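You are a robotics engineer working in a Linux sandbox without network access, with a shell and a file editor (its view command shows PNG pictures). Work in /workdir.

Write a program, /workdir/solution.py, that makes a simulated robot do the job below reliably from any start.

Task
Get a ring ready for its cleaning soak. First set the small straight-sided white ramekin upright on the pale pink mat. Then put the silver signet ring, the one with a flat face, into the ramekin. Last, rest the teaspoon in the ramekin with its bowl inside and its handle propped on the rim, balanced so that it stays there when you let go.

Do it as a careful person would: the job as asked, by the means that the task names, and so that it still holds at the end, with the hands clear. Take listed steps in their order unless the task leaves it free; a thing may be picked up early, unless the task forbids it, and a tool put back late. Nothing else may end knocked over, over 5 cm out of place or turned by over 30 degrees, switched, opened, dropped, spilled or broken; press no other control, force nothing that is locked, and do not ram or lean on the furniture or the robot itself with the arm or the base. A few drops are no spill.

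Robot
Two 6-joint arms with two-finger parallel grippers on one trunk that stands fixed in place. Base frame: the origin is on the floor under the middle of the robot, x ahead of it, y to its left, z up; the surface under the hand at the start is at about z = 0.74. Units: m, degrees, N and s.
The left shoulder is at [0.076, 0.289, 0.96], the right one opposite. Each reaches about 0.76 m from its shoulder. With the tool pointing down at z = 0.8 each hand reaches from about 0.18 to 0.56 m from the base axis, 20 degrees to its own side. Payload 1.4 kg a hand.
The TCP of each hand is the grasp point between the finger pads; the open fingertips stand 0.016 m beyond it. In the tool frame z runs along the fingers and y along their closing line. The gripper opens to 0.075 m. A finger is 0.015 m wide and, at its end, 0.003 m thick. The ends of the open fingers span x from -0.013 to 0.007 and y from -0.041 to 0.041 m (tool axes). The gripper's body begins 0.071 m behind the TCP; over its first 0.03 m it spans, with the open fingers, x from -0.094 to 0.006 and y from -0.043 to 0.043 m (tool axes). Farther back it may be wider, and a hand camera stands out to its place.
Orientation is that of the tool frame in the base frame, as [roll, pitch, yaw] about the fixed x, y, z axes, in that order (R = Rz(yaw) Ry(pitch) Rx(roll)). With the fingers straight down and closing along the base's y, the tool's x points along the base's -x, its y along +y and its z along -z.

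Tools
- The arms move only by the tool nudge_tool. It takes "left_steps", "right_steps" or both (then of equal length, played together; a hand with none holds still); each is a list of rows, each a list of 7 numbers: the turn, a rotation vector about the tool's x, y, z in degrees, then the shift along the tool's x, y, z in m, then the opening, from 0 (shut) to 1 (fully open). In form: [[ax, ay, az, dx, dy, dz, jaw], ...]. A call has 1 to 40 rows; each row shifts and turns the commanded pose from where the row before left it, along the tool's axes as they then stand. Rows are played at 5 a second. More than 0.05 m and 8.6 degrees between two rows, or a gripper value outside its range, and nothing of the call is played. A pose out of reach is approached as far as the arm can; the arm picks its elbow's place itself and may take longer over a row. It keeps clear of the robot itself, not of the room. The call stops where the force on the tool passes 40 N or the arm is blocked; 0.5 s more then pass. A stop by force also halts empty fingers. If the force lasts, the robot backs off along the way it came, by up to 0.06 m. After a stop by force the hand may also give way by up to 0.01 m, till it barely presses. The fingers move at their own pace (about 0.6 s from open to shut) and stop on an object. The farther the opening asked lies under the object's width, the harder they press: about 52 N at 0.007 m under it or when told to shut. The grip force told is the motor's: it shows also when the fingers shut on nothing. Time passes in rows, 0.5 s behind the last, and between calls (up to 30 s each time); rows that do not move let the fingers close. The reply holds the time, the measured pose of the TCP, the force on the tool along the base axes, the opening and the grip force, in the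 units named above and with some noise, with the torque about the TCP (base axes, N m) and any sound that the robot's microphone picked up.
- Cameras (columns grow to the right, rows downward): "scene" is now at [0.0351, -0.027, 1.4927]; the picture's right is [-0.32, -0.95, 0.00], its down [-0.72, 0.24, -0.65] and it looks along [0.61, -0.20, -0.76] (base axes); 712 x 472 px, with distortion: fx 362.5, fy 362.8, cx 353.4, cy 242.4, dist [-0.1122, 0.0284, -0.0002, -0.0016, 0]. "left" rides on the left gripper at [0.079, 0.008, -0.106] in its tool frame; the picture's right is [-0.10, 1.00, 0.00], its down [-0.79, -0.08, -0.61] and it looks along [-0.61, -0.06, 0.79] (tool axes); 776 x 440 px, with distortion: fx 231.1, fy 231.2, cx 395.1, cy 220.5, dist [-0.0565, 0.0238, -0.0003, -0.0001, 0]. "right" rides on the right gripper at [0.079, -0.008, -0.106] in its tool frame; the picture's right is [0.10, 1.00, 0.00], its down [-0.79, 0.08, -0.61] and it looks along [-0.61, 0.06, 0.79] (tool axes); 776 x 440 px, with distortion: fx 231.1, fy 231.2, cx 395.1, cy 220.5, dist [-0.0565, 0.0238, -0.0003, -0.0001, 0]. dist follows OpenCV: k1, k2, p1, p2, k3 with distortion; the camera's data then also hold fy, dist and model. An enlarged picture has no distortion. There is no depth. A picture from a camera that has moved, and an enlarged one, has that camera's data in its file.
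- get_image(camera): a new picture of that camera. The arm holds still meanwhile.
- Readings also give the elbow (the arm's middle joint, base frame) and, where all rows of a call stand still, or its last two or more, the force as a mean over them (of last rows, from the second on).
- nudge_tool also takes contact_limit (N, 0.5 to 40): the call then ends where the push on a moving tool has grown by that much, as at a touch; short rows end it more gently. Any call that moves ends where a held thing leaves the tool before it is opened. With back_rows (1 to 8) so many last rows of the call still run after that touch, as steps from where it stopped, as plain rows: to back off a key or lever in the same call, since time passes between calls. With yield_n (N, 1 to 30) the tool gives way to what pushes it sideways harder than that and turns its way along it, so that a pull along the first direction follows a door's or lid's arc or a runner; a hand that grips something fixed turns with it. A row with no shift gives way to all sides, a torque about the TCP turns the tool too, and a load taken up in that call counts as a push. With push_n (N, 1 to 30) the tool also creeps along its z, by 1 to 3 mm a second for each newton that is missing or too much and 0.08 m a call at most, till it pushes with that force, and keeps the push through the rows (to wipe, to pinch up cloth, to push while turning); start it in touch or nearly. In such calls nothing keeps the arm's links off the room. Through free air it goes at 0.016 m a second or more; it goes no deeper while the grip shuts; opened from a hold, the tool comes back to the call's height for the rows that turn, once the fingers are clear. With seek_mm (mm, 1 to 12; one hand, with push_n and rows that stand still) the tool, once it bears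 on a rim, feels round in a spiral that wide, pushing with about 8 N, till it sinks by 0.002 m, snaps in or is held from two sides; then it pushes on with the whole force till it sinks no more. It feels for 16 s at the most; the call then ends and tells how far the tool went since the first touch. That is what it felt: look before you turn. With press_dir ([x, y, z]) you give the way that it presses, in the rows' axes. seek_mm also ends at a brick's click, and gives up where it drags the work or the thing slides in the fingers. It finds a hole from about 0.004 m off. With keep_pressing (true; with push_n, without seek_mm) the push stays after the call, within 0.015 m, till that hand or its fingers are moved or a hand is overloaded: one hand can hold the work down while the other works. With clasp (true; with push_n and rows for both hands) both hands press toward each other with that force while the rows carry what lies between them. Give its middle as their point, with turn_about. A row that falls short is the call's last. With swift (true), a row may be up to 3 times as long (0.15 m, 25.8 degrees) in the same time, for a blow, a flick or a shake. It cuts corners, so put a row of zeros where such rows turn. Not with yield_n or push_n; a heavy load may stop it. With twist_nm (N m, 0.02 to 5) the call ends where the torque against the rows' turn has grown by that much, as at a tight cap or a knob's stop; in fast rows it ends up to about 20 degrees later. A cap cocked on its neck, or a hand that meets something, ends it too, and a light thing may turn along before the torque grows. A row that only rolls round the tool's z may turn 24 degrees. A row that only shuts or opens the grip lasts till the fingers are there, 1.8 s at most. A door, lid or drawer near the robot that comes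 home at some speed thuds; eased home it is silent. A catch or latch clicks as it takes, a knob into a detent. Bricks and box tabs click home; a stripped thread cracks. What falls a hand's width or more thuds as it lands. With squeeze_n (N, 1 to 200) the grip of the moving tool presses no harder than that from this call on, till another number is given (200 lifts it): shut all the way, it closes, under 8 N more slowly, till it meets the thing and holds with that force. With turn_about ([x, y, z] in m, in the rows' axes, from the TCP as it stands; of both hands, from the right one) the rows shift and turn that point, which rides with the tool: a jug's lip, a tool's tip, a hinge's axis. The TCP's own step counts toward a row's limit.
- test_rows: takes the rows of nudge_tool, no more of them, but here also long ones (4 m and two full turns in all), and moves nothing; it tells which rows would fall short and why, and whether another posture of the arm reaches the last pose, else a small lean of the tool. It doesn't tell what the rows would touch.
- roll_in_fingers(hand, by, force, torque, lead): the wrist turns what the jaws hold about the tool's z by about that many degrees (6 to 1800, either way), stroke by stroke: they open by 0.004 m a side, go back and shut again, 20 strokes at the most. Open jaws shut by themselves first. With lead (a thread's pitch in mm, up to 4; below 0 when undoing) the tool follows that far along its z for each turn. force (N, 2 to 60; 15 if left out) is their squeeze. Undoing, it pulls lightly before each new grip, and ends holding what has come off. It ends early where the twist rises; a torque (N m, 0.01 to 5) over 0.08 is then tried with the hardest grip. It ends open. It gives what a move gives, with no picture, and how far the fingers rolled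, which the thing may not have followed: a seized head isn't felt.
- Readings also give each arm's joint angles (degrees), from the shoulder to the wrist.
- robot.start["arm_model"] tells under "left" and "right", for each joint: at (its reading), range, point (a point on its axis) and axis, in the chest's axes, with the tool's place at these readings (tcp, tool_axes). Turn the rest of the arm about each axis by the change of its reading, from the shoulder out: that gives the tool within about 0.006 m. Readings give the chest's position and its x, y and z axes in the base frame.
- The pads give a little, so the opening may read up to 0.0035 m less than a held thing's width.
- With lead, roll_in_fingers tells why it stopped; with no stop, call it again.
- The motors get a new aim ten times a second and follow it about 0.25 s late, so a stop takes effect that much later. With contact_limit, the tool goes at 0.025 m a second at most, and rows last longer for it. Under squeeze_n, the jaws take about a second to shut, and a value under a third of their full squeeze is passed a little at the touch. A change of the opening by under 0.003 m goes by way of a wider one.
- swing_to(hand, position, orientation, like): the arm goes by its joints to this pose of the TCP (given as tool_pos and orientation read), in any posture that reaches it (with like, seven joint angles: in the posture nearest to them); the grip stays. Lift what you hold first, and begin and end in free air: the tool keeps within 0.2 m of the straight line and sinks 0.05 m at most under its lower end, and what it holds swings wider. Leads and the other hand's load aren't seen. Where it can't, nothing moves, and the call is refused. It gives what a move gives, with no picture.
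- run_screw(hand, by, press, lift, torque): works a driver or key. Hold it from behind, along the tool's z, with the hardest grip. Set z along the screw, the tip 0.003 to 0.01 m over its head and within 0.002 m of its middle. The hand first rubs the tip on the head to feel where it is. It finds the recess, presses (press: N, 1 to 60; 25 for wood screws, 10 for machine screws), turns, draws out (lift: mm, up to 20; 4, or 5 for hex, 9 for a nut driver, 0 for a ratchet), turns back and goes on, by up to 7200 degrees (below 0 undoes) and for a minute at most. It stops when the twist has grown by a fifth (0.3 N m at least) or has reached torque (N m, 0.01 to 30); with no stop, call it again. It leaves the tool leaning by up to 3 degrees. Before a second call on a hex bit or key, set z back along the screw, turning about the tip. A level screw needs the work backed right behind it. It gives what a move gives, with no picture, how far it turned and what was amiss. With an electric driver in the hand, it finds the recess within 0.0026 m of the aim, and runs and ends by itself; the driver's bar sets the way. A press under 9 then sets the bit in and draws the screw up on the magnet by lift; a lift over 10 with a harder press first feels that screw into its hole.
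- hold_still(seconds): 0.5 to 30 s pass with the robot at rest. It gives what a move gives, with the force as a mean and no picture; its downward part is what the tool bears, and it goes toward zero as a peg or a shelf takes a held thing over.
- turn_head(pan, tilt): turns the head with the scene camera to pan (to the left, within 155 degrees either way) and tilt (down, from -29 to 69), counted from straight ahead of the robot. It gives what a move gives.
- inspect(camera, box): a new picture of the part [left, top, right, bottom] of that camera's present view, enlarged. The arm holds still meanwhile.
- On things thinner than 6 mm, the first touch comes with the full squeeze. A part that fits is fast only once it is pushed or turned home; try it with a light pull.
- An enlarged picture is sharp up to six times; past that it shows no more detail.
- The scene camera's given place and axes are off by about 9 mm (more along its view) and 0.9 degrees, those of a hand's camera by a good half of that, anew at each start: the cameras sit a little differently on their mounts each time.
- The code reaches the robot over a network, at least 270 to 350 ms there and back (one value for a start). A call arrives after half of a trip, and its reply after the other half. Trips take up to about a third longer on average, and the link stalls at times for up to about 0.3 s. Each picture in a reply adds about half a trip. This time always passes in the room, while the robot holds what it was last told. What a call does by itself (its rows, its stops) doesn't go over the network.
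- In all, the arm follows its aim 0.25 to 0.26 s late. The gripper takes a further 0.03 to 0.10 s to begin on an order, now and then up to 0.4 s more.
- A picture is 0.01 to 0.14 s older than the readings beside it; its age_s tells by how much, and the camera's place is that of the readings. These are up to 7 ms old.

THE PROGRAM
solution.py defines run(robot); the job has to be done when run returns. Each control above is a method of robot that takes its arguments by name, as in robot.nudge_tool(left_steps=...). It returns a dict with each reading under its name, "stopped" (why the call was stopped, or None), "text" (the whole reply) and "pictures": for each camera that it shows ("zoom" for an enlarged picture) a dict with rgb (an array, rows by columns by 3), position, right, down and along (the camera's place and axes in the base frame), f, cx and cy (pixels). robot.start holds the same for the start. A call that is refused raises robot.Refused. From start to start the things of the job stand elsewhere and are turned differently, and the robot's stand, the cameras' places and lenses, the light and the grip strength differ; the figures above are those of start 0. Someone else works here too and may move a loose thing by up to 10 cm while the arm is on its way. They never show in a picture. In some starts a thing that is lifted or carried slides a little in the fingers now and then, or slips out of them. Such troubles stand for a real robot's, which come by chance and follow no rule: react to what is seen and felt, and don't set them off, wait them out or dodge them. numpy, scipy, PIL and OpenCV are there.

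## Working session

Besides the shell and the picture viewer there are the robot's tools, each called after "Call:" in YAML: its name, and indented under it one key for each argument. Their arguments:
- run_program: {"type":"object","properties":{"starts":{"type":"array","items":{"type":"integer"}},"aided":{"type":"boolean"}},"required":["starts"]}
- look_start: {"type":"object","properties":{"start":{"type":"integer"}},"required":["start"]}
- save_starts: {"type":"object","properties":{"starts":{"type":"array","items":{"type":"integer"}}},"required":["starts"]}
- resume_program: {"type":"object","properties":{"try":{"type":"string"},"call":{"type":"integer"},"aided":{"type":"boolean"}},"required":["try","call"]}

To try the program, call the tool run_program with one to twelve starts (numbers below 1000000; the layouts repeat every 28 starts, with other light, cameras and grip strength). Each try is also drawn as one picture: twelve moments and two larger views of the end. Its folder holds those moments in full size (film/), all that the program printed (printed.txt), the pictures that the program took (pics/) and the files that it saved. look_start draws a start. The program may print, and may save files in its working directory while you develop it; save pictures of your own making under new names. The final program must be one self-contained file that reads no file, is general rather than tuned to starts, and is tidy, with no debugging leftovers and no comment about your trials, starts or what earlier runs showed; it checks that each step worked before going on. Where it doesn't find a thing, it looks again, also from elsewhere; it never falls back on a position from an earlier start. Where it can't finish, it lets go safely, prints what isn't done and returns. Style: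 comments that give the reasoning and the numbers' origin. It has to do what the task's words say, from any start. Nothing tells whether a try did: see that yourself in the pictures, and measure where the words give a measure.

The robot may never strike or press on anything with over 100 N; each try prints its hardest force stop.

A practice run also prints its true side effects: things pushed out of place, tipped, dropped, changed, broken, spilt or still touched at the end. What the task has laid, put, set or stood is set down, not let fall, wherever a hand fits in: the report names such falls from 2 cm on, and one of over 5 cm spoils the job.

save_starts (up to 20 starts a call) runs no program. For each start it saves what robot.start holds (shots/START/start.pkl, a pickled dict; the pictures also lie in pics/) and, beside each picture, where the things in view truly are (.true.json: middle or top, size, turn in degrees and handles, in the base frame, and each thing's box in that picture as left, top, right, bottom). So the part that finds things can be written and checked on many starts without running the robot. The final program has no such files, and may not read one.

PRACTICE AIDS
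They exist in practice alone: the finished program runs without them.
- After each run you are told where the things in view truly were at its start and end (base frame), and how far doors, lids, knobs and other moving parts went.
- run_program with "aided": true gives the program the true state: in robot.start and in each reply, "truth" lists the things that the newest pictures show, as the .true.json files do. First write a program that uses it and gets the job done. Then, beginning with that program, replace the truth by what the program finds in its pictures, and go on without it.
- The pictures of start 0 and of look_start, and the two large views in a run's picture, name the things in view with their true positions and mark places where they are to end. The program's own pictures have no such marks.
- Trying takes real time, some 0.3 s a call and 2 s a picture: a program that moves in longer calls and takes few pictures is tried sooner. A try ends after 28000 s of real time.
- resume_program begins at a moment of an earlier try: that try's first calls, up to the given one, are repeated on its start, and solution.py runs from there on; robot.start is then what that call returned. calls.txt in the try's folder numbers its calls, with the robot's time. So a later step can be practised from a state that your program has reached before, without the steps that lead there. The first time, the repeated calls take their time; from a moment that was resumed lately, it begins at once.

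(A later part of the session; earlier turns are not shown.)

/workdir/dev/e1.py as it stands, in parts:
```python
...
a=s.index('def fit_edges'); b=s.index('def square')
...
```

Call:
run_program:
  starts: [100,101,102,103,104,105,106,107,108,109,110,111]

```text
start 100: the program ran to its end; ended at 179 s after 99 calls; force stops 0; side effects: none; picture: runs/027_start100/film.png
truly, at the start (base frame, m): bead dish middle [0.333, 0.038, 0.761], turned -164.0 degrees; pink bead mat middle [0.338, -0.248, 0.742], turned 89.0 degrees; silver signet ring middle [0.377, 0.143, 0.748], turned 53.0 degrees; bead spoon middle [0.631, 0.128, 0.747], turned -155.0 degrees; long ruler middle [0.27, 0.118, 0.745], turned 95.0 degrees; blue bead mat middle [0.308, 0.118, 0.742], turned 89.0 degrees; spring bead stopper middle [0.367, 0.2, 0.749], turned 90.0 degrees; spring bead stopper middle [0.367, 0.26, 0.749], turned 90.0 degrees; short ruler middle [0.25, -0.235, 0.745], turned 88.0 degrees; purple bracelet middle [0.58, 0.345, 0.852], turned 90.0 degrees; silver loop earring middle [0.353, -0.407, 1.122], turned 90.0 degrees; bracelet arm middle [0.58, 0.32, 0.81], turned 90.0 degrees; far bead box lid middle [0.629, -0.06, 0.778], turned to -0.0 degrees (shut 0.0, open 115.0); silver disc earring middle [0.319, -0.459, 1.134], turned 90.0 degrees; far bead box middle [0.629, -0.059, 0.758], turned 90.0 degrees; wire script pendant middle [0.316, -0.481, 1.108], turned 90.0 degrees
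truly, at the end (base frame, m): bead dish middle [0.348, -0.22, 0.761], turned -148.0 degrees; pink bead mat middle [0.338, -0.248, 0.742], turned 89.0 degrees; silver signet ring middle [0.346, -0.223, 0.756], turned 8.0 degrees; bead spoon middle [0.384, -0.211, 0.778], turned -165.0 degrees; short ruler middle [0.25, -0.235, 0.745], turned 88.0 degrees; spring bead stopper middle [0.367, 0.26, 0.749], turned 90.0 degrees; measuring jug middle [0.41, 0.59, 0.812], turned 30.0 degrees; spring bead stopper middle [0.367, 0.2, 0.749], turned 90.0 degrees; silver loop earring middle [0.353, -0.407, 1.122], turned 90.0 degrees; long ruler middle [0.27, 0.118, 0.745], turned 95.0 degrees; blue bead mat middle [0.308, 0.118, 0.742], turned 89.0 degrees; silver disc earring middle [0.319, -0.459, 1.134], turned 90.0 degrees; wire script pendant middle [0.316, -0.481, 1.108], turned 90.0 degrees; beaded tassel earring middle [0.292, -0.511, 0.832], turned 90.0 degrees; branch earring stand middle [0.282, -0.487, 0.966], turned 90.0 degrees
truly, parts that move: far bead box lid turns from 0 (shut) to 115 (open) degrees: -0 at the start, -0 to -0 on the way, -0 at the end; near bead box lid turns from 0 (shut) to 115 (open) degrees: -0 at the start, -0 to -0 on the way, -0 at the end; silver link turns from 0 (shut) to 75 (open) degrees: -0.1 at the start, -0.1 to -0.1 on the way, -0.1 at the end; silver link turns from 0 (shut) to 75 (open) degrees: 0 at the start, 0 to 0 on the way, 0 at the end; silver link turns from 0 (shut) to 75 (open) degrees: -0 at the start, -0 to -0 on the way, -0 at the end
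Done: the ramekin is on the pink mat, with the ring in it and the spoon propped on its rim.

start 101: the program ran to its end; ended at 199 s after 112 calls; force stops 0; side effects: none; picture: runs/027_start101/film.png
truly, at the start (base frame, m): bead dish middle [0.412, -0.034, 0.761], turned -164.0 degrees; pink bead mat middle [0.388, -0.298, 0.742], turned 89.0 degrees; silver signet ring middle [0.374, 0.078, 0.748], turned 101.0 degrees; bead spoon middle [0.662, 0.095, 0.747], turned -171.0 degrees; long ruler middle [0.32, 0.068, 0.745], turned 95.0 degrees; blue bead mat middle [0.358, 0.068, 0.742], turned 89.0 degrees; spring bead stopper middle [0.417, 0.15, 0.749], turned 90.0 degrees; spring bead stopper middle [0.417, 0.21, 0.749], turned 90.0 degrees; short ruler middle [0.3, -0.285, 0.745], turned 88.0 degrees; silver loop earring middle [0.403, -0.456, 1.122], turned 90.0 degrees; purple bracelet middle [0.63, 0.295, 0.852], turned 90.0 degrees; bracelet arm middle [0.63, 0.27, 0.81], turned 90.0 degrees; silver disc earring middle [0.369, -0.509, 1.134], turned 90.0 degrees; far bead box lid middle [0.679, -0.11, 0.778], turned to -0.0 degrees (shut 0.0, open 115.0); wire script pendant middle [0.366, -0.531, 1.108], turned 90.0 degrees; far bead box middle [0.679, -0.109, 0.758], turned 90.0 degrees
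truly, at the end (base frame, m): bead dish middle [0.39, -0.279, 0.761], turned -147.0 degrees; pink bead mat middle [0.388, -0.298, 0.742], turned 89.0 degrees; silver signet ring middle [0.386, -0.281, 0.756], turned 38.0 degrees; bead spoon middle [0.428, -0.279, 0.778], turned -177.0 degrees; short ruler middle [0.3, -0.285, 0.745], turned 88.0 degrees; measuring jug middle [0.46, 0.54, 0.812], turned 30.0 degrees; long ruler middle [0.321, 0.068, 0.745], turned 95.0 degrees; spring bead stopper middle [0.417, 0.21, 0.749], turned 90.0 degrees; blue bead mat middle [0.358, 0.068, 0.742], turned 89.0 degrees; ultrasonic cleaner cord middle [0.289, 0.765, 0.755]
truly, parts that move: far bead box lid turns from 0 (shut) to 115 (open) degrees: -0 at the start, -0 to -0 on the way, -0 at the end; near bead box lid turns from 0 (shut) to 115 (open) degrees: -0 at the start, -0 to -0 on the way, -0 at the end; rear top drawer slides from 0 (shut) to 305 (open) mm: 0 at the start, 0 to 0 on the way, 0 at the end; silver link turns from 0 (shut) to 75 (open) degrees: -0.1 at the start, -0.1 to -0.1 on the way, -0.1 at the end; silver link turns from 0 (shut) to 75 (open) degrees: 0 at the start, 0 to 0 on the way, 0 at the end; silver link turns from 0 (shut) to 75 (open) degrees: -0 at the start, -0 to -0 on the way, -0 at the end
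Looking again, as the ring is not where it was.
Done: the ramekin is on the pink mat, with the ring in it and the spoon propped on its rim.

start 102: the program ran to its end; ended at 167 s after 97 calls; force stops 0; side effects: none; picture: runs/027_start102/film.png
truly, at the start (base frame, m): bead dish middle [0.382, 0.02, 0.761], turned 90.0 degrees; pink bead mat middle [0.388, -0.198, 0.742], turned 88.0 degrees; silver signet ring middle [0.421, 0.092, 0.748], turned 112.0 degrees; bead spoon middle [0.628, 0.143, 0.747], turned -2.0 degrees; long ruler middle [0.32, 0.168, 0.745], turned 95.0 degrees; blue bead mat middle [0.358, 0.168, 0.742], turned 89.0 degrees; spring bead stopper middle [0.417, 0.25, 0.749], turned 90.0 degrees; spring bead stopper middle [0.417, 0.31, 0.749], turned 90.0 degrees; short ruler middle [0.3, -0.186, 0.745], turned 88.0 degrees; silver loop earring middle [0.403, -0.357, 1.122], turned 90.0 degrees; silver disc earring middle [0.369, -0.409, 1.134], turned 90.0 degrees; wire script pendant middle [0.366, -0.431, 1.108], turned 90.0 degrees; purple bracelet middle [0.63, 0.395, 0.852], turned 90.0 degrees; bracelet arm middle [0.63, 0.37, 0.81], turned 90.0 degrees; beaded tassel earring middle [0.341, -0.461, 0.832], turned 90.0 degrees; far bead box lid middle [0.679, -0.01, 0.778], turned to -0.0 degrees (shut 0.0, open 115.0)
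truly, at the end (base frame, m): bead dish middle [0.386, -0.177, 0.761], turned 152.0 degrees; pink bead mat middle [0.388, -0.198, 0.742], turned 88.0 degrees; silver signet ring middle [0.387, -0.179, 0.756], turned 101.0 degrees; bead spoon middle [0.419, -0.16, 0.778], turned -150.0 degrees; short ruler middle [0.3, -0.186, 0.745], turned 88.0 degrees; spring bead stopper middle [0.417, 0.31, 0.749], turned 90.0 degrees; long ruler middle [0.32, 0.168, 0.745], turned 95.0 degrees; spring bead stopper middle [0.417, 0.25, 0.749], turned 90.0 degrees; silver loop earring middle [0.403, -0.357, 1.122], turned 90.0 degrees; blue bead mat middle [0.358, 0.168, 0.742], turned 89.0 degrees; silver disc earring middle [0.369, -0.409, 1.134], turned 90.0 degrees; branch earring stand middle [0.332, -0.437, 0.966], turned 90.0 degrees; wire script pendant middle [0.366, -0.431, 1.108], turned 90.0 degrees; beaded tassel earring middle [0.341, -0.461, 0.832], turned 90.0 degrees; measuring jug middle [0.46, 0.64, 0.812], turned 30.0 degrees
truly, parts that move: far bead box lid turns from 0 (shut) to 115 (open) degrees: -0 at the start, -0 to -0 on the way, -0 at the end; rear top drawer slides from 0 (shut) to 305 (open) mm: 0 at the start, 0 to 0 on the way, 0 at the end; near bead box lid turns from 0 (shut) to 115 (open) degrees: -0 at the start, -0 to -0 on the way, -0 at the end
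Done: the ramekin is on the pink mat, with the ring in it and the spoon propped on its rim.

start 103: the program ran to its end; ended at 239 s after 137 calls; force stops 0; side effects: none; picture: runs/027_start103/film.png
truly, at the start (base frame, m): bead dish middle [0.355, -0.014, 0.761], turned -103.0 degrees; pink bead mat middle [0.338, -0.248, 0.742], turned 88.0 degrees; silver signet ring middle [0.407, 0.143, 0.748], turned 84.0 degrees; bead spoon middle [0.589, 0.145, 0.747], turned -130.0 degrees; long ruler middle [0.27, 0.118, 0.745], turned 95.0 degrees; blue bead mat middle [0.308, 0.118, 0.742], turned 89.0 degrees; spring bead stopper middle [0.367, 0.2, 0.749], turned 90.0 degrees; spring bead stopper middle [0.367, 0.26, 0.749], turned 90.0 degrees; short ruler middle [0.25, -0.236, 0.745], turned 88.0 degrees; purple bracelet middle [0.58, 0.345, 0.852], turned 90.0 degrees; bracelet arm middle [0.58, 0.32, 0.81], turned 90.0 degrees; far bead box lid middle [0.629, -0.06, 0.778], turned to -0.0 degrees (shut 0.0, open 115.0); silver link middle [0.552, -0.456, 1.078], turned to -0.1 degrees (shut 0.0, open 75.0); far bead box middle [0.629, -0.059, 0.758], turned 90.0 degrees; silver link middle [0.523, -0.484, 1.075], turned to 0.0 degrees (shut 0.0, open 75.0); beaded tassel earring middle [0.291, -0.511, 0.832], turned 90.0 degrees
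truly, at the end (base frame, m): bead dish middle [0.334, -0.228, 0.761], turned -42.0 degrees; pink bead mat middle [0.338, -0.248, 0.742], turned 88.0 degrees; silver signet ring middle [0.336, -0.228, 0.756], turned 64.0 degrees; bead spoon middle [0.369, -0.219, 0.778], turned -167.0 degrees; short ruler middle [0.25, -0.236, 0.745], turned 88.0 degrees; spring bead stopper middle [0.367, 0.26, 0.749], turned 90.0 degrees; measuring jug middle [0.41, 0.59, 0.812], turned 30.0 degrees; spring bead stopper middle [0.367, 0.2, 0.749], turned 90.0 degrees; long ruler middle [0.271, 0.118, 0.745], turned 95.0 degrees; silver loop earring middle [0.353, -0.407, 1.122], turned 90.0 degrees; blue bead mat middle [0.308, 0.118, 0.742], turned 89.0 degrees; silver disc earring middle [0.319, -0.459, 1.134], turned 90.0 degrees; wire script pendant middle [0.316, -0.481, 1.108], turned 90.0 degrees; branch earring stand middle [0.282, -0.487, 0.966], turned 90.0 degrees; beaded tassel earring middle [0.291, -0.511, 0.832], turned 90.0 degrees
truly, parts that move: far bead box lid turns from 0 (shut) to 115 (open) degrees: -0 at the start, -0 to -0 on the way, -0 at the end; silver link turns from 0 (shut) to 75 (open) degrees: -0.1 at the start, -0.1 to -0.1 on the way, -0.1 at the end; silver link turns from 0 (shut) to 75 (open) degrees: 0 at the start, 0 to 0 on the way, 0 at the end; near bead box lid turns from 0 (shut) to 115 (open) degrees: -0 at the start, -0 to -0 on the way, -0 at the end
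Looking again, as the spoon is not where it was.
Done: the ramekin is on the pink mat, with the ring in it and the spoon propped on its rim.

start 104: the program ran to its end; ended at 218 s after 124 calls; force stops 0; side effects: none; picture: runs/027_start104/film.png
truly, at the start (base frame, m): bead dish middle [0.393, 0.029, 0.761], turned 108.0 degrees; pink bead mat middle [0.388, -0.198, 0.742], turned 88.0 degrees; silver signet ring middle [0.401, 0.119, 0.748], turned -66.0 degrees; bead spoon middle [0.612, 0.219, 0.747], turned 135.0 degrees; short ruler middle [0.3, -0.186, 0.745], turned 88.0 degrees; long ruler middle [0.32, 0.168, 0.745], turned 95.0 degrees; blue bead mat middle [0.358, 0.168, 0.742], turned 89.0 degrees; spring bead stopper middle [0.417, 0.25, 0.749], turned 90.0 degrees; spring bead stopper middle [0.417, 0.31, 0.749], turned 90.0 degrees; silver disc earring middle [0.369, -0.409, 1.134], turned 90.0 degrees; beaded tassel earring middle [0.341, -0.461, 0.832], turned 90.0 degrees; branch earring stand middle [0.332, -0.437, 0.966], turned 90.0 degrees; rear top drawer middle [0.376, -0.299, 0.609], slid to 0.0 (shut 0.0, open 0.305); silver link middle [0.602, -0.406, 1.078], turned to -0.1 degrees (shut 0.0, open 75.0); silver link middle [0.573, -0.434, 1.075], turned to 0.0 degrees (shut 0.0, open 75.0); far bead box lid middle [0.679, -0.01, 0.778], turned to -0.0 degrees (shut 0.0, open 115.0)
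truly, at the end (base frame, m): bead dish middle [0.393, -0.178, 0.761], turned 124.0 degrees; pink bead mat middle [0.388, -0.198, 0.742], turned 89.0 degrees; silver signet ring middle [0.39, -0.179, 0.756], turned -96.0 degrees; bead spoon middle [0.43, -0.169, 0.778], turned -166.0 degrees; short ruler middle [0.3, -0.186, 0.745], turned 88.0 degrees; long ruler middle [0.32, 0.168, 0.745], turned 95.0 degrees; spring bead stopper middle [0.417, 0.31, 0.749], turned 90.0 degrees; spring bead stopper middle [0.417, 0.25, 0.749], turned 90.0 degrees; blue bead mat middle [0.358, 0.168, 0.742], turned 89.0 degrees; silver loop earring middle [0.403, -0.357, 1.122], turned 90.0 degrees; silver disc earring middle [0.369, -0.409, 1.134], turned 90.0 degrees; wire script pendant middle [0.366, -0.431, 1.108], turned 90.0 degrees; branch earring stand middle [0.332, -0.437, 0.966], turned 90.0 degrees; beaded tassel earring middle [0.341, -0.461, 0.832], turned 90.0 degrees; measuring jug middle [0.46, 0.64, 0.812], turned 30.0 degrees
truly, parts that move: rear top drawer slides from 0 (shut) to 305 (open) mm: 0 at the start, 0 to 0 on the way, 0 at the end; silver link turns from 0 (shut) to 75 (open) degrees: -0.1 at the start, -0.1 to -0.1 on the way, -0.1 at the end; silver link turns from 0 (shut) to 75 (open) degrees: 0 at the start, 0 to 0 on the way, 0 at the end; far bead box lid turns from 0 (shut) to 115 (open) degrees: -0 at the start, -0 to -0 on the way, -0 at the end; near bead box lid turns from 0 (shut) to 115 (open) degrees: -0 at the start, -0 to -0 on the way, -0 at the end
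Looking again, as the spoon is not where it was.
Looking again, as the spoon is not in the fingers.
Done: the ramekin is on the pink mat, with the ring in it and the spoon propped on its rim.

start 105: the program ran to its end; ended at 296 s after 161 calls; force stops 0; side effects: none; picture: runs/027_start105/film.png
truly, at the start (base frame, m): bead dish middle [0.393, 0.045, 0.763], turned -18.0 degrees; pink bead mat middle [0.438, -0.248, 0.742], turned 88.0 degrees; silver signet ring middle [0.478, 0.043, 0.748], turned 165.0 degrees; bead spoon middle [0.618, 0.135, 0.747], turned 95.0 degrees; short ruler middle [0.35, -0.236, 0.745], turned 88.0 degrees; long ruler middle [0.37, 0.118, 0.745], turned 95.0 degrees; blue bead mat middle [0.408, 0.118, 0.742], turned 89.0 degrees; spring bead stopper middle [0.467, 0.2, 0.749], turned 90.0 degrees; spring bead stopper middle [0.467, 0.26, 0.749], turned 90.0 degrees; silver loop earring middle [0.453, -0.407, 1.122], turned 90.0 degrees; silver disc earring middle [0.419, -0.459, 1.134], turned 90.0 degrees; wire script pendant middle [0.416, -0.481, 1.108], turned 90.0 degrees; beaded tassel earring middle [0.391, -0.511, 0.832], turned 90.0 degrees; branch earring stand middle [0.382, -0.487, 0.966], turned 90.0 degrees; rear top drawer middle [0.426, -0.349, 0.609], slid to 0.0 (shut 0.0, open 0.305)
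truly, at the end (base frame, m): bead dish middle [0.437, -0.228, 0.761], turned -18.0 degrees; pink bead mat middle [0.438, -0.248, 0.742], turned 88.0 degrees; silver signet ring middle [0.436, -0.228, 0.756], turned 176.0 degrees; bead spoon middle [0.476, -0.219, 0.779], turned -155.0 degrees; short ruler middle [0.35, -0.236, 0.745], turned 88.0 degrees; spring bead stopper middle [0.467, 0.26, 0.749], turned 90.0 degrees; long ruler middle [0.37, 0.118, 0.745], turned 95.0 degrees; measuring jug middle [0.51, 0.59, 0.812], turned 30.0 degrees
truly, parts that move: rear top drawer slides from 0 (shut) to 305 (open) mm: 0 at the start, 0 to 0 on the way, 0 at the end
Looking again, as the right arm stopped (stopped in row 14 (right hand): the held thing left the tool; the commanded pose is now the measured one).
Looking again, as the left arm stopped (stopped in row 8 (left hand): the held thing left the tool; the commanded pose is now the measured one).
Looking again, as the right arm stopped (stopped in row 11 (right hand): the held thing left the tool; the commanded pose is now the measured one).
Done: the ramekin is on the pink mat, with the ring in it and the spoon propped on its rim.

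start 106: the program ran to its end; ended at 202 s after 112 calls; force stops 0; side effects: none; picture: runs/027_start106/film.png
truly, at the start (base frame, m): bead dish middle [0.401, 0.014, 0.761], turned 88.0 degrees; pink bead mat middle [0.338, -0.248, 0.742], turned 89.0 degrees; silver signet ring middle [0.317, 0.164, 0.748], turned -9.0 degrees; bead spoon middle [0.544, 0.152, 0.747], turned 101.0 degrees; long ruler middle [0.27, 0.118, 0.745], turned 95.0 degrees; blue bead mat middle [0.308, 0.118, 0.742], turned 89.0 degrees; spring bead stopper middle [0.367, 0.2, 0.749], turned 90.0 degrees; short ruler middle [0.25, -0.235, 0.745], turned 88.0 degrees; spring bead stopper middle [0.367, 0.26, 0.749], turned 90.0 degrees; purple bracelet middle [0.58, 0.345, 0.852], turned 90.0 degrees; far bead box lid middle [0.629, -0.06, 0.778], turned to -0.0 degrees (shut 0.0, open 115.0); bracelet arm middle [0.58, 0.32, 0.81], turned 90.0 degrees; far bead box middle [0.629, -0.059, 0.758], turned 90.0 degrees; beaded tassel earring middle [0.292, -0.511, 0.832], turned 90.0 degrees; near bead box lid middle [0.657, -0.248, 0.778], turned to -0.0 degrees (shut 0.0, open 115.0); branch earring stand middle [0.282, -0.487, 0.966], turned 90.0 degrees
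truly, at the end (base frame, m): bead dish middle [0.352, -0.207, 0.761], turned 103.0 degrees; pink bead mat middle [0.338, -0.248, 0.742], turned 89.0 degrees; silver signet ring middle [0.349, -0.207, 0.756], turned -57.0 degrees; bead spoon middle [0.388, -0.199, 0.778], turned -166.0 degrees; short ruler middle [0.25, -0.235, 0.745], turned 88.0 degrees; spring bead stopper middle [0.367, 0.26, 0.749], turned 90.0 degrees; measuring jug middle [0.41, 0.59, 0.812], turned 30.0 degrees; spring bead stopper middle [0.367, 0.2, 0.749], turned 90.0 degrees; long ruler middle [0.27, 0.118, 0.745], turned 95.0 degrees; silver loop earring middle [0.353, -0.407, 1.122], turned 90.0 degrees; blue bead mat middle [0.308, 0.118, 0.742], turned 89.0 degrees; silver disc earring middle [0.319, -0.459, 1.134], turned 90.0 degrees; wire script pendant middle [0.316, -0.481, 1.108], turned 90.0 degrees; branch earring stand middle [0.282, -0.487, 0.966], turned 90.0 degrees; beaded tassel earring middle [0.292, -0.511, 0.832], turned 90.0 degrees
truly, parts that move: far bead box lid turns from 0 (shut) to 115 (open) degrees: -0 at the start, -0 to -0 on the way, -0 at the end; near bead box lid turns from 0 (shut) to 115 (open) degrees: -0 at the start, -0 to -0 on the way, -0 at the end; silver link turns from 0 (shut) to 75 (open) degrees: -0.1 at the start, -0.1 to -0.1 on the way, -0.1 at the end
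Looking again, as the ring is not where it was.
Done: the ramekin is on the pink mat, with the ring in it and the spoon propped on its rim.

start 107: the program ran to its end; ended at 227 s after 124 calls; force stops 0; side effects: none; picture: runs/027_start107/film.png
truly, at the start (base frame, m): bead dish middle [0.432, -0.08, 0.761], turned 90.0 degrees; pink bead mat middle [0.438, -0.298, 0.742], turned 88.0 degrees; silver signet ring middle [0.504, -0.027, 0.748], turned -46.0 degrees; bead spoon middle [0.581, 0.221, 0.747], turned -83.0 degrees; long ruler middle [0.37, 0.068, 0.745], turned 95.0 degrees; blue bead mat middle [0.408, 0.068, 0.742], turned 89.0 degrees; short ruler middle [0.35, -0.286, 0.745], turned 88.0 degrees; spring bead stopper middle [0.467, 0.15, 0.749], turned 90.0 degrees; spring bead stopper middle [0.467, 0.21, 0.749], turned 90.0 degrees; silver loop earring middle [0.453, -0.457, 1.122], turned 90.0 degrees; silver disc earring middle [0.419, -0.509, 1.134], turned 90.0 degrees; wire script pendant middle [0.416, -0.531, 1.108], turned 90.0 degrees; beaded tassel earring middle [0.391, -0.561, 0.832], turned 90.0 degrees; branch earring stand middle [0.382, -0.537, 0.966], turned 90.0 degrees
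truly, at the end (base frame, m): bead dish middle [0.44, -0.279, 0.761], turned 34.0 degrees; pink bead mat middle [0.438, -0.298, 0.742], turned 88.0 degrees; silver signet ring middle [0.441, -0.278, 0.756], turned -60.0 degrees; bead spoon middle [0.477, -0.279, 0.778], turned 179.0 degrees; short ruler middle [0.35, -0.286, 0.745], turned 88.0 degrees; ultrasonic cleaner plug middle [0.282, 0.78, 0.835], turned 90.0 degrees; measuring jug middle [0.51, 0.54, 0.812], turned 30.0 degrees; long ruler middle [0.369, 0.068, 0.745], turned 95.0 degrees
truly, parts that move: rear top drawer slides from 0 (shut) to 305 (open) mm: 0 at the start, 0 to 0 on the way, 0 at the end; far bead box lid turns from 0 (shut) to 115 (open) degrees: -0 at the start, -0 to -0 on the way, -0 at the end
Looking again, as the spoon is not where it was.
Done: the ramekin is on the pink mat, with the ring in it and the spoon propped on its rim.

start 108: the program ran to its end; ended at 173 s after 99 calls; force stops 0; side effects: none; picture: runs/027_start108/film.png
truly, at the start (base frame, m): bead dish middle [0.419, 0.051, 0.761], turned 3.0 degrees; pink bead mat middle [0.388, -0.198, 0.742], turned 88.0 degrees; silver signet ring middle [0.378, 0.16, 0.748], turned -116.0 degrees; bead spoon middle [0.577, 0.232, 0.747], turned 162.0 degrees; long ruler middle [0.32, 0.168, 0.745], turned 95.0 degrees; blue bead mat middle [0.358, 0.168, 0.742], turned 89.0 degrees; short ruler middle [0.3, -0.186, 0.745], turned 88.0 degrees; spring bead stopper middle [0.417, 0.25, 0.749], turned 90.0 degrees; spring bead stopper middle [0.417, 0.31, 0.749], turned 90.0 degrees; silver loop earring middle [0.403, -0.357, 1.122], turned 90.0 degrees; silver disc earring middle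 [0.369, -0.409, 1.134], turned 90.0 degrees; wire script pendant middle [0.366, -0.431, 1.108], turned 90.0 degrees; purple bracelet middle [0.63, 0.395, 0.852], turned 90.0 degrees; beaded tassel earring middle [0.341, -0.461, 0.832], turned 90.0 degrees
truly, at the end (base frame, m): bead dish middle [0.382, -0.179, 0.761], turned 19.0 degrees; pink bead mat middle [0.388, -0.198, 0.742], turned 88.0 degrees; silver signet ring middle [0.379, -0.18, 0.756], turned -145.0 degrees; bead spoon middle [0.424, -0.168, 0.779], turned -173.0 degrees; short ruler middle [0.3, -0.186, 0.745], turned 88.0 degrees; long ruler middle [0.32, 0.168, 0.745], turned 95.0 degrees; spring bead stopper middle [0.417, 0.31, 0.749], turned 90.0 degrees; spring bead stopper middle [0.417, 0.25, 0.749], turned 90.0 degrees; blue bead mat middle [0.358, 0.168, 0.742], turned 89.0 degrees; silver loop earring middle [0.403, -0.357, 1.122], turned 90.0 degrees; silver disc earring middle [0.369, -0.409, 1.134], turned 90.0 degrees; wire script pendant middle [0.366, -0.431, 1.108], turned 90.0 degrees; branch earring stand middle [0.332, -0.437, 0.966], turned 90.0 degrees; beaded tassel earring middle [0.341, -0.461, 0.832], turned 90.0 degrees; measuring jug middle [0.46, 0.64, 0.812], turned 30.0 degrees
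truly, parts that move: rear top drawer slides from 0 (shut) to 305 (open) mm: 0 at the start, 0 to 0 on the way, 0 at the end; silver link turns from 0 (shut) to 75 (open) degrees: -0.1 at the start, -0.1 to -0.1 on the way, -0.1 at the end; silver link turns from 0 (shut) to 75 (open) degrees: 0 at the start, 0 to 0 on the way, 0 at the end; far bead box lid turns from 0 (shut) to 115 (open) degrees: -0 at the start, -0 to -0 on the way, -0 at the end
Done: the ramekin is on the pink mat, with the ring in it and the spoon propped on its rim.

start 109: the program ran to its end; ended at 175 s after 101 calls; force stops 0; side effects: none; picture: runs/027_start109/film.png
truly, at the start (base frame, m): bead dish middle [0.386, 0.056, 0.761], turned 135.0 degrees; pink bead mat middle [0.388, -0.198, 0.742], turned 88.0 degrees; silver signet ring middle [0.37, 0.194, 0.748], turned 159.0 degrees; bead spoon middle [0.578, 0.209, 0.747], turned -101.0 degrees; short ruler middle [0.3, -0.186, 0.745], turned 88.0 degrees; long ruler middle [0.32, 0.168, 0.745], turned 95.0 degrees; blue bead mat middle [0.358, 0.168, 0.742], turned 89.0 degrees; spring bead stopper middle [0.417, 0.25, 0.749], turned 90.0 degrees; spring bead stopper middle [0.417, 0.31, 0.749], turned 90.0 degrees; silver disc earring middle [0.369, -0.409, 1.134], turned 90.0 degrees; beaded tassel earring middle [0.341, -0.461, 0.832], turned 90.0 degrees; branch earring stand middle [0.332, -0.437, 0.966], turned 90.0 degrees; rear top drawer middle [0.376, -0.299, 0.609], slid to 0.0 (shut 0.0, open 0.305); far bead box lid middle [0.679, -0.01, 0.778], turned to -0.0 degrees (shut 0.0, open 115.0); silver link middle [0.602, -0.406, 1.078], turned to -0.1 degrees (shut 0.0, open 75.0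); purple bracelet middle [0.63, 0.395, 0.852], turned 90.0 degrees
truly, at the end (base frame, m): bead dish middle [0.391, -0.177, 0.761], turned 123.0 degrees; pink bead mat middle [0.388, -0.198, 0.742], turned 89.0 degrees; silver signet ring middle [0.382, -0.181, 0.756], turned 102.0 degrees; bead spoon middle [0.428, -0.167, 0.778], turned -166.0 degrees; short ruler middle [0.3, -0.185, 0.745], turned 88.0 degrees; long ruler middle [0.32, 0.168, 0.745], turned 95.0 degrees; spring bead stopper middle [0.417, 0.31, 0.749], turned 90.0 degrees; spring bead stopper middle [0.417, 0.25, 0.749], turned 90.0 degrees; blue bead mat middle [0.358, 0.168, 0.742], turned 89.0 degrees; silver loop earring middle [0.403, -0.357, 1.122], turned 90.0 degrees; silver disc earring middle [0.369, -0.409, 1.134], turned 90.0 degrees; wire script pendant middle [0.366, -0.431, 1.108], turned 90.0 degrees; branch earring stand middle [0.332, -0.437, 0.966], turned 90.0 degrees; beaded tassel earring middle [0.341, -0.461, 0.832], turned 90.0 degrees; measuring jug middle [0.46, 0.64, 0.812], turned 30.0 degrees
truly, parts that move: rear top drawer slides from 0 (shut) to 305 (open) mm: 0 at the start, 0 to 0 on the way, 0 at the end; far bead box lid turns from 0 (shut) to 115 (open) degrees: -0 at the start, -0 to -0 on the way, -0 at the end; silver link turns from 0 (shut) to 75 (open) degrees: -0.1 at the start, -0.1 to -0.1 on the way, -0.1 at the end; silver link turns from 0 (shut) to 75 (open) degrees: -0.1 at the start, -0.1 to -0.1 on the way, -0.1 at the end; silver link turns from 0 (shut) to 75 (open) degrees: 0 at the start, 0 to 0 on the way, 0 at the end
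Done: the ramekin is on the pink mat, with the ring in it and the spoon propped on its rim.

start 110: the program ran to its end; ended at 200 s after 116 calls; force stops 0; side effects: none; picture: runs/027_start110/film.png
truly, at the start (base frame, m): bead dish middle [0.343, 0.06, 0.763], turned -56.0 degrees; pink bead mat middle [0.368, -0.204, 0.742], turned 179.0 degrees; silver signet ring middle [0.448, 0.122, 0.748], turned 153.0 degrees; bead spoon middle [0.658, 0.159, 0.747], turned 30.0 degrees; spring bead stopper middle [0.417, 0.2, 0.749], turned 90.0 degrees; spring bead stopper middle [0.417, 0.26, 0.749], turned 90.0 degrees; long ruler middle [0.32, 0.118, 0.745], turned 95.0 degrees; blue bead mat middle [0.358, 0.118, 0.742], turned 89.0 degrees; short ruler middle [0.357, -0.292, 0.745], turned 179.0 degrees; silver loop earring middle [0.403, -0.407, 1.122], turned 90.0 degrees; purple bracelet middle [0.63, 0.345, 0.852], turned 90.0 degrees; bracelet arm middle [0.63, 0.32, 0.81], turned 90.0 degrees; silver disc earring middle [0.369, -0.459, 1.134], turned 90.0 degrees; wire script pendant middle [0.366, -0.481, 1.108], turned 90.0 degrees; beaded tassel earring middle [0.341, -0.511, 0.832], turned 90.0 degrees; teal jar cap middle [0.6, 0.5, 0.809], turned 90.0 degrees
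truly, at the end (base frame, m): bead dish middle [0.366, -0.182, 0.761], turned -69.0 degrees; pink bead mat middle [0.368, -0.204, 0.742], turned 179.0 degrees; silver signet ring middle [0.365, -0.185, 0.756], turned 80.0 degrees; bead spoon middle [0.402, -0.173, 0.778], turned -164.0 degrees; short ruler middle [0.357, -0.292, 0.745], turned 179.0 degrees; spring bead stopper middle [0.417, 0.26, 0.749], turned 90.0 degrees; long ruler middle [0.32, 0.118, 0.745], turned 95.0 degrees; measuring jug middle [0.46, 0.59, 0.812], turned 30.0 degrees; silver loop earring middle [0.403, -0.407, 1.122], turned 90.0 degrees; spring bead stopper middle [0.417, 0.2, 0.749], turned 90.0 degrees; blue bead mat middle [0.358, 0.118, 0.742], turned 89.0 degrees; silver disc earring middle [0.369, -0.459, 1.134], turned 90.0 degrees; wire script pendant middle [0.366, -0.481, 1.108], turned 90.0 degrees; branch earring stand middle [0.332, -0.487, 0.966], turned 90.0 degrees; beaded tassel earring middle [0.341, -0.511, 0.832], turned 90.0 degrees
truly, parts that move: far bead box lid turns from 0 (shut) to 115 (open) degrees: -0 at the start, -0 to -0 on the way, -0 at the end; rear top drawer slides from 0 (shut) to 305 (open) mm: 0 at the start, 0 to 0 on the way, 0 at the end; near bead box lid turns from 0 (shut) to 115 (open) degrees: -0 at the start, -0 to -0 on the way, -0 at the end; silver link turns from 0 (shut) to 75 (open) degrees: -0.1 at the start, -0.1 to -0.1 on the way, -0.1 at the end; silver link turns from 0 (shut) to 75 (open) degrees: 0 at the start, 0 to 0 on the way, 0 at the end
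Looking again, as the ring is not where it was.
Done: the ramekin is on the pink mat, with the ring in it and the spoon propped on its rim.

start 111: the program ran to its end; ended at 200 s after 113 calls; force stops 0; side effects: none; picture: runs/027_start111/film.png
truly, at the start (base frame, m): bead dish middle [0.32, 0.032, 0.763], turned -71.0 degrees; pink bead mat middle [0.388, -0.198, 0.742], turned 88.0 degrees; silver signet ring middle [0.411, 0.117, 0.748], turned 1.0 degrees; bead spoon middle [0.56, 0.151, 0.747], turned 156.0 degrees; long ruler middle [0.32, 0.168, 0.745], turned 95.0 degrees; blue bead mat middle [0.358, 0.168, 0.742], turned 89.0 degrees; short ruler middle [0.3, -0.186, 0.745], turned 88.0 degrees; spring bead stopper middle [0.417, 0.25, 0.749], turned 90.0 degrees; spring bead stopper middle [0.417, 0.31, 0.749], turned 90.0 degrees; silver disc earring middle [0.369, -0.409, 1.134], turned 90.0 degrees; purple bracelet middle [0.63, 0.395, 0.852], turned 90.0 degrees; beaded tassel earring middle [0.341, -0.461, 0.832], turned 90.0 degrees; branch earring stand middle [0.332, -0.437, 0.966], turned 90.0 degrees; bracelet arm middle [0.63, 0.37, 0.81], turned 90.0 degrees; rear top drawer middle [0.376, -0.299, 0.609], slid to 0.0 (shut 0.0, open 0.305); silver link middle [0.602, -0.406, 1.078], turned to -0.1 degrees (shut 0.0, open 75.0)
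truly, at the end (base frame, m): bead dish middle [0.393, -0.177, 0.761], turned -82.0 degrees; pink bead mat middle [0.388, -0.198, 0.742], turned 88.0 degrees; silver signet ring middle [0.387, -0.179, 0.756], turned 5.0 degrees; bead spoon middle [0.43, -0.169, 0.778], turned -166.0 degrees; short ruler middle [0.3, -0.186, 0.745], turned 88.0 degrees; long ruler middle [0.32, 0.168, 0.745], turned 95.0 degrees; spring bead stopper middle [0.417, 0.31, 0.749], turned 90.0 degrees; silver loop earring middle [0.403, -0.357, 1.122], turned 90.0 degrees; spring bead stopper middle [0.417, 0.25, 0.749], turned 90.0 degrees; blue bead mat middle [0.358, 0.168, 0.742], turned 89.0 degrees; silver disc earring middle [0.369, -0.409, 1.134], turned 90.0 degrees; wire script pendant middle [0.366, -0.431, 1.108], turned 90.0 degrees; branch earring stand middle [0.332, -0.437, 0.966], turned 90.0 degrees; beaded tassel earring middle [0.341, -0.461, 0.832], turned 90.0 degrees; measuring jug middle [0.46, 0.64, 0.812], turned 30.0 degrees
truly, parts that move: rear top drawer slides from 0 (shut) to 305 (open) mm: 0 at the start, 0 to 0 on the way, 0 at the end; silver link turns from 0 (shut) to 75 (open) degrees: -0.1 at the start, -0.1 to -0.1 on the way, -0.1 at the end; silver link turns from 0 (shut) to 75 (open) degrees: -0.1 at the start, -0.1 to -0.1 on the way, -0.1 at the end; silver link turns from 0 (shut) to 75 (open) degrees: 0 at the start, 0 to 0 on the way, 0 at the end; far bead box lid turns from 0 (shut) to 115 (open) degrees: -0 at the start, -0 to -0 on the way, -0 at the end; near bead box lid turns from 0 (shut) to 115 (open) degrees: -0 at the start, -0 to -0 on the way, -0 at the end; silver link turns from 0 (shut) to 75 (open) degrees: -0 at the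 start, -0 to -0 on the way, -0 at the end
Looking again, as the spoon is not where it was.
Done: the ramekin is on the pink mat, with the ring in it and the spoon propped on its rim.
```

View /workdir/runs/027_start105/film.png

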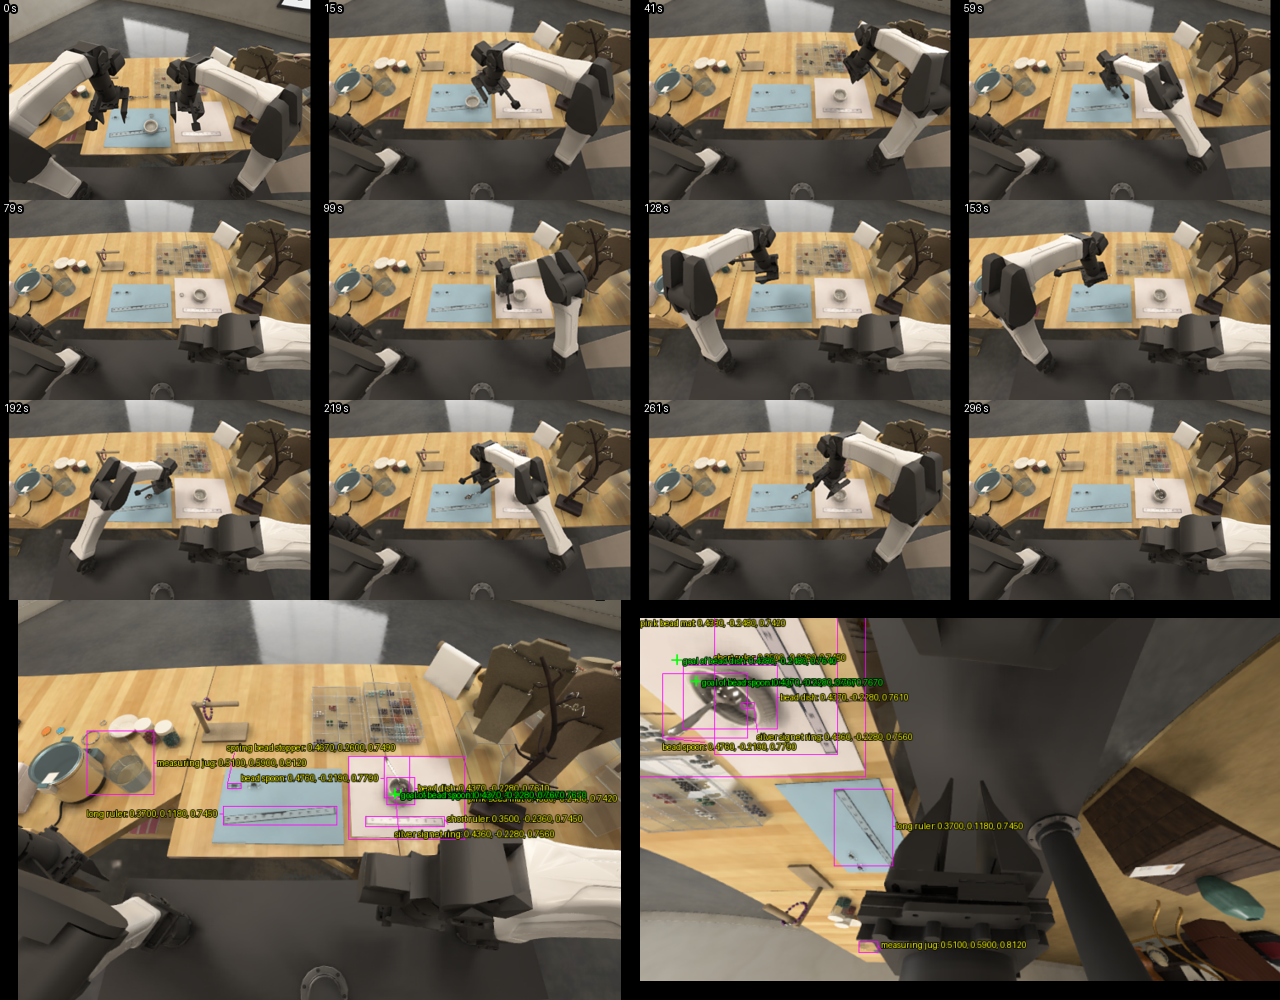

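```bash
cd /workdir; ls runs/027_start105 runs/027_start105/film; ls runs/027_start105/pics | tail -8; cat runs/027_start105/printed.txt; tail -5 runs/027_start105/calls.txt
```

```text
runs/027_start105:
calls.txt
film
film.png
pics
printed.txt
solution.py

runs/027_start105/film:
00_0s.png
01_15s.png
02_41s.png
03_59s.png
04_79s.png
05_99s.png
06_128s.png
07_153s.png
08_192s.png
09_219s.png
10_261s.png
11_296s.png
182_right.json
182_right.png
188_scene.json
188_scene.png
189_zoom.json
189_zoom.png
190_zoom.json
190_zoom.png
Looking again, as the right arm stopped (stopped in row 14 (right hand): the held thing left the tool; the commanded pose is now the measured one).
Looking again, as the left arm stopped (stopped in row 8 (left hand): the held thing left the tool; the commanded pose is now the measured one).
Looking again, as the right arm stopped (stopped in row 11 (right hand): the held thing left the tool; the commanded pose is now the measured one).
Done: the ramekin is on the pink mat, with the ring in it and the spoon propped on its rim.
157 289.1 s nudge_tool
158 293.0 s nudge_tool
159 293.4 s get_image
160 294.7 s inspect
161 295.4 s inspect
```

```bash
cd /workdir; cat > dev/ends.py <<'E'
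import sys,glob,cv2,numpy as np
ims=[]
for d in sorted(glob.glob('runs/%s_*'%sys.argv[1])):
    f=sorted(glob.glob(d+'/pics/*_zoom.png'))[-1]
    im=cv2.imread(f); h,w=im.shape[:2]
    im=im[:, (w-h)//2:(w+h)//2]
    im=cv2.resize(im,(380,380)); cv2.putText(im,d.split('_')[-1],(4,18),0,0.6,(0,0,255),2); ims.append(im)
while len(ims)%4: ims.append(np.zeros_like(ims[0]))
cv2.imwrite('v/a.jpg',np.vstack([np.hstack(ims[i:i+4]) for i in range(0,len(ims),4)]))
E
python3 dev/ends.py 027
```

```text
(no output)
```

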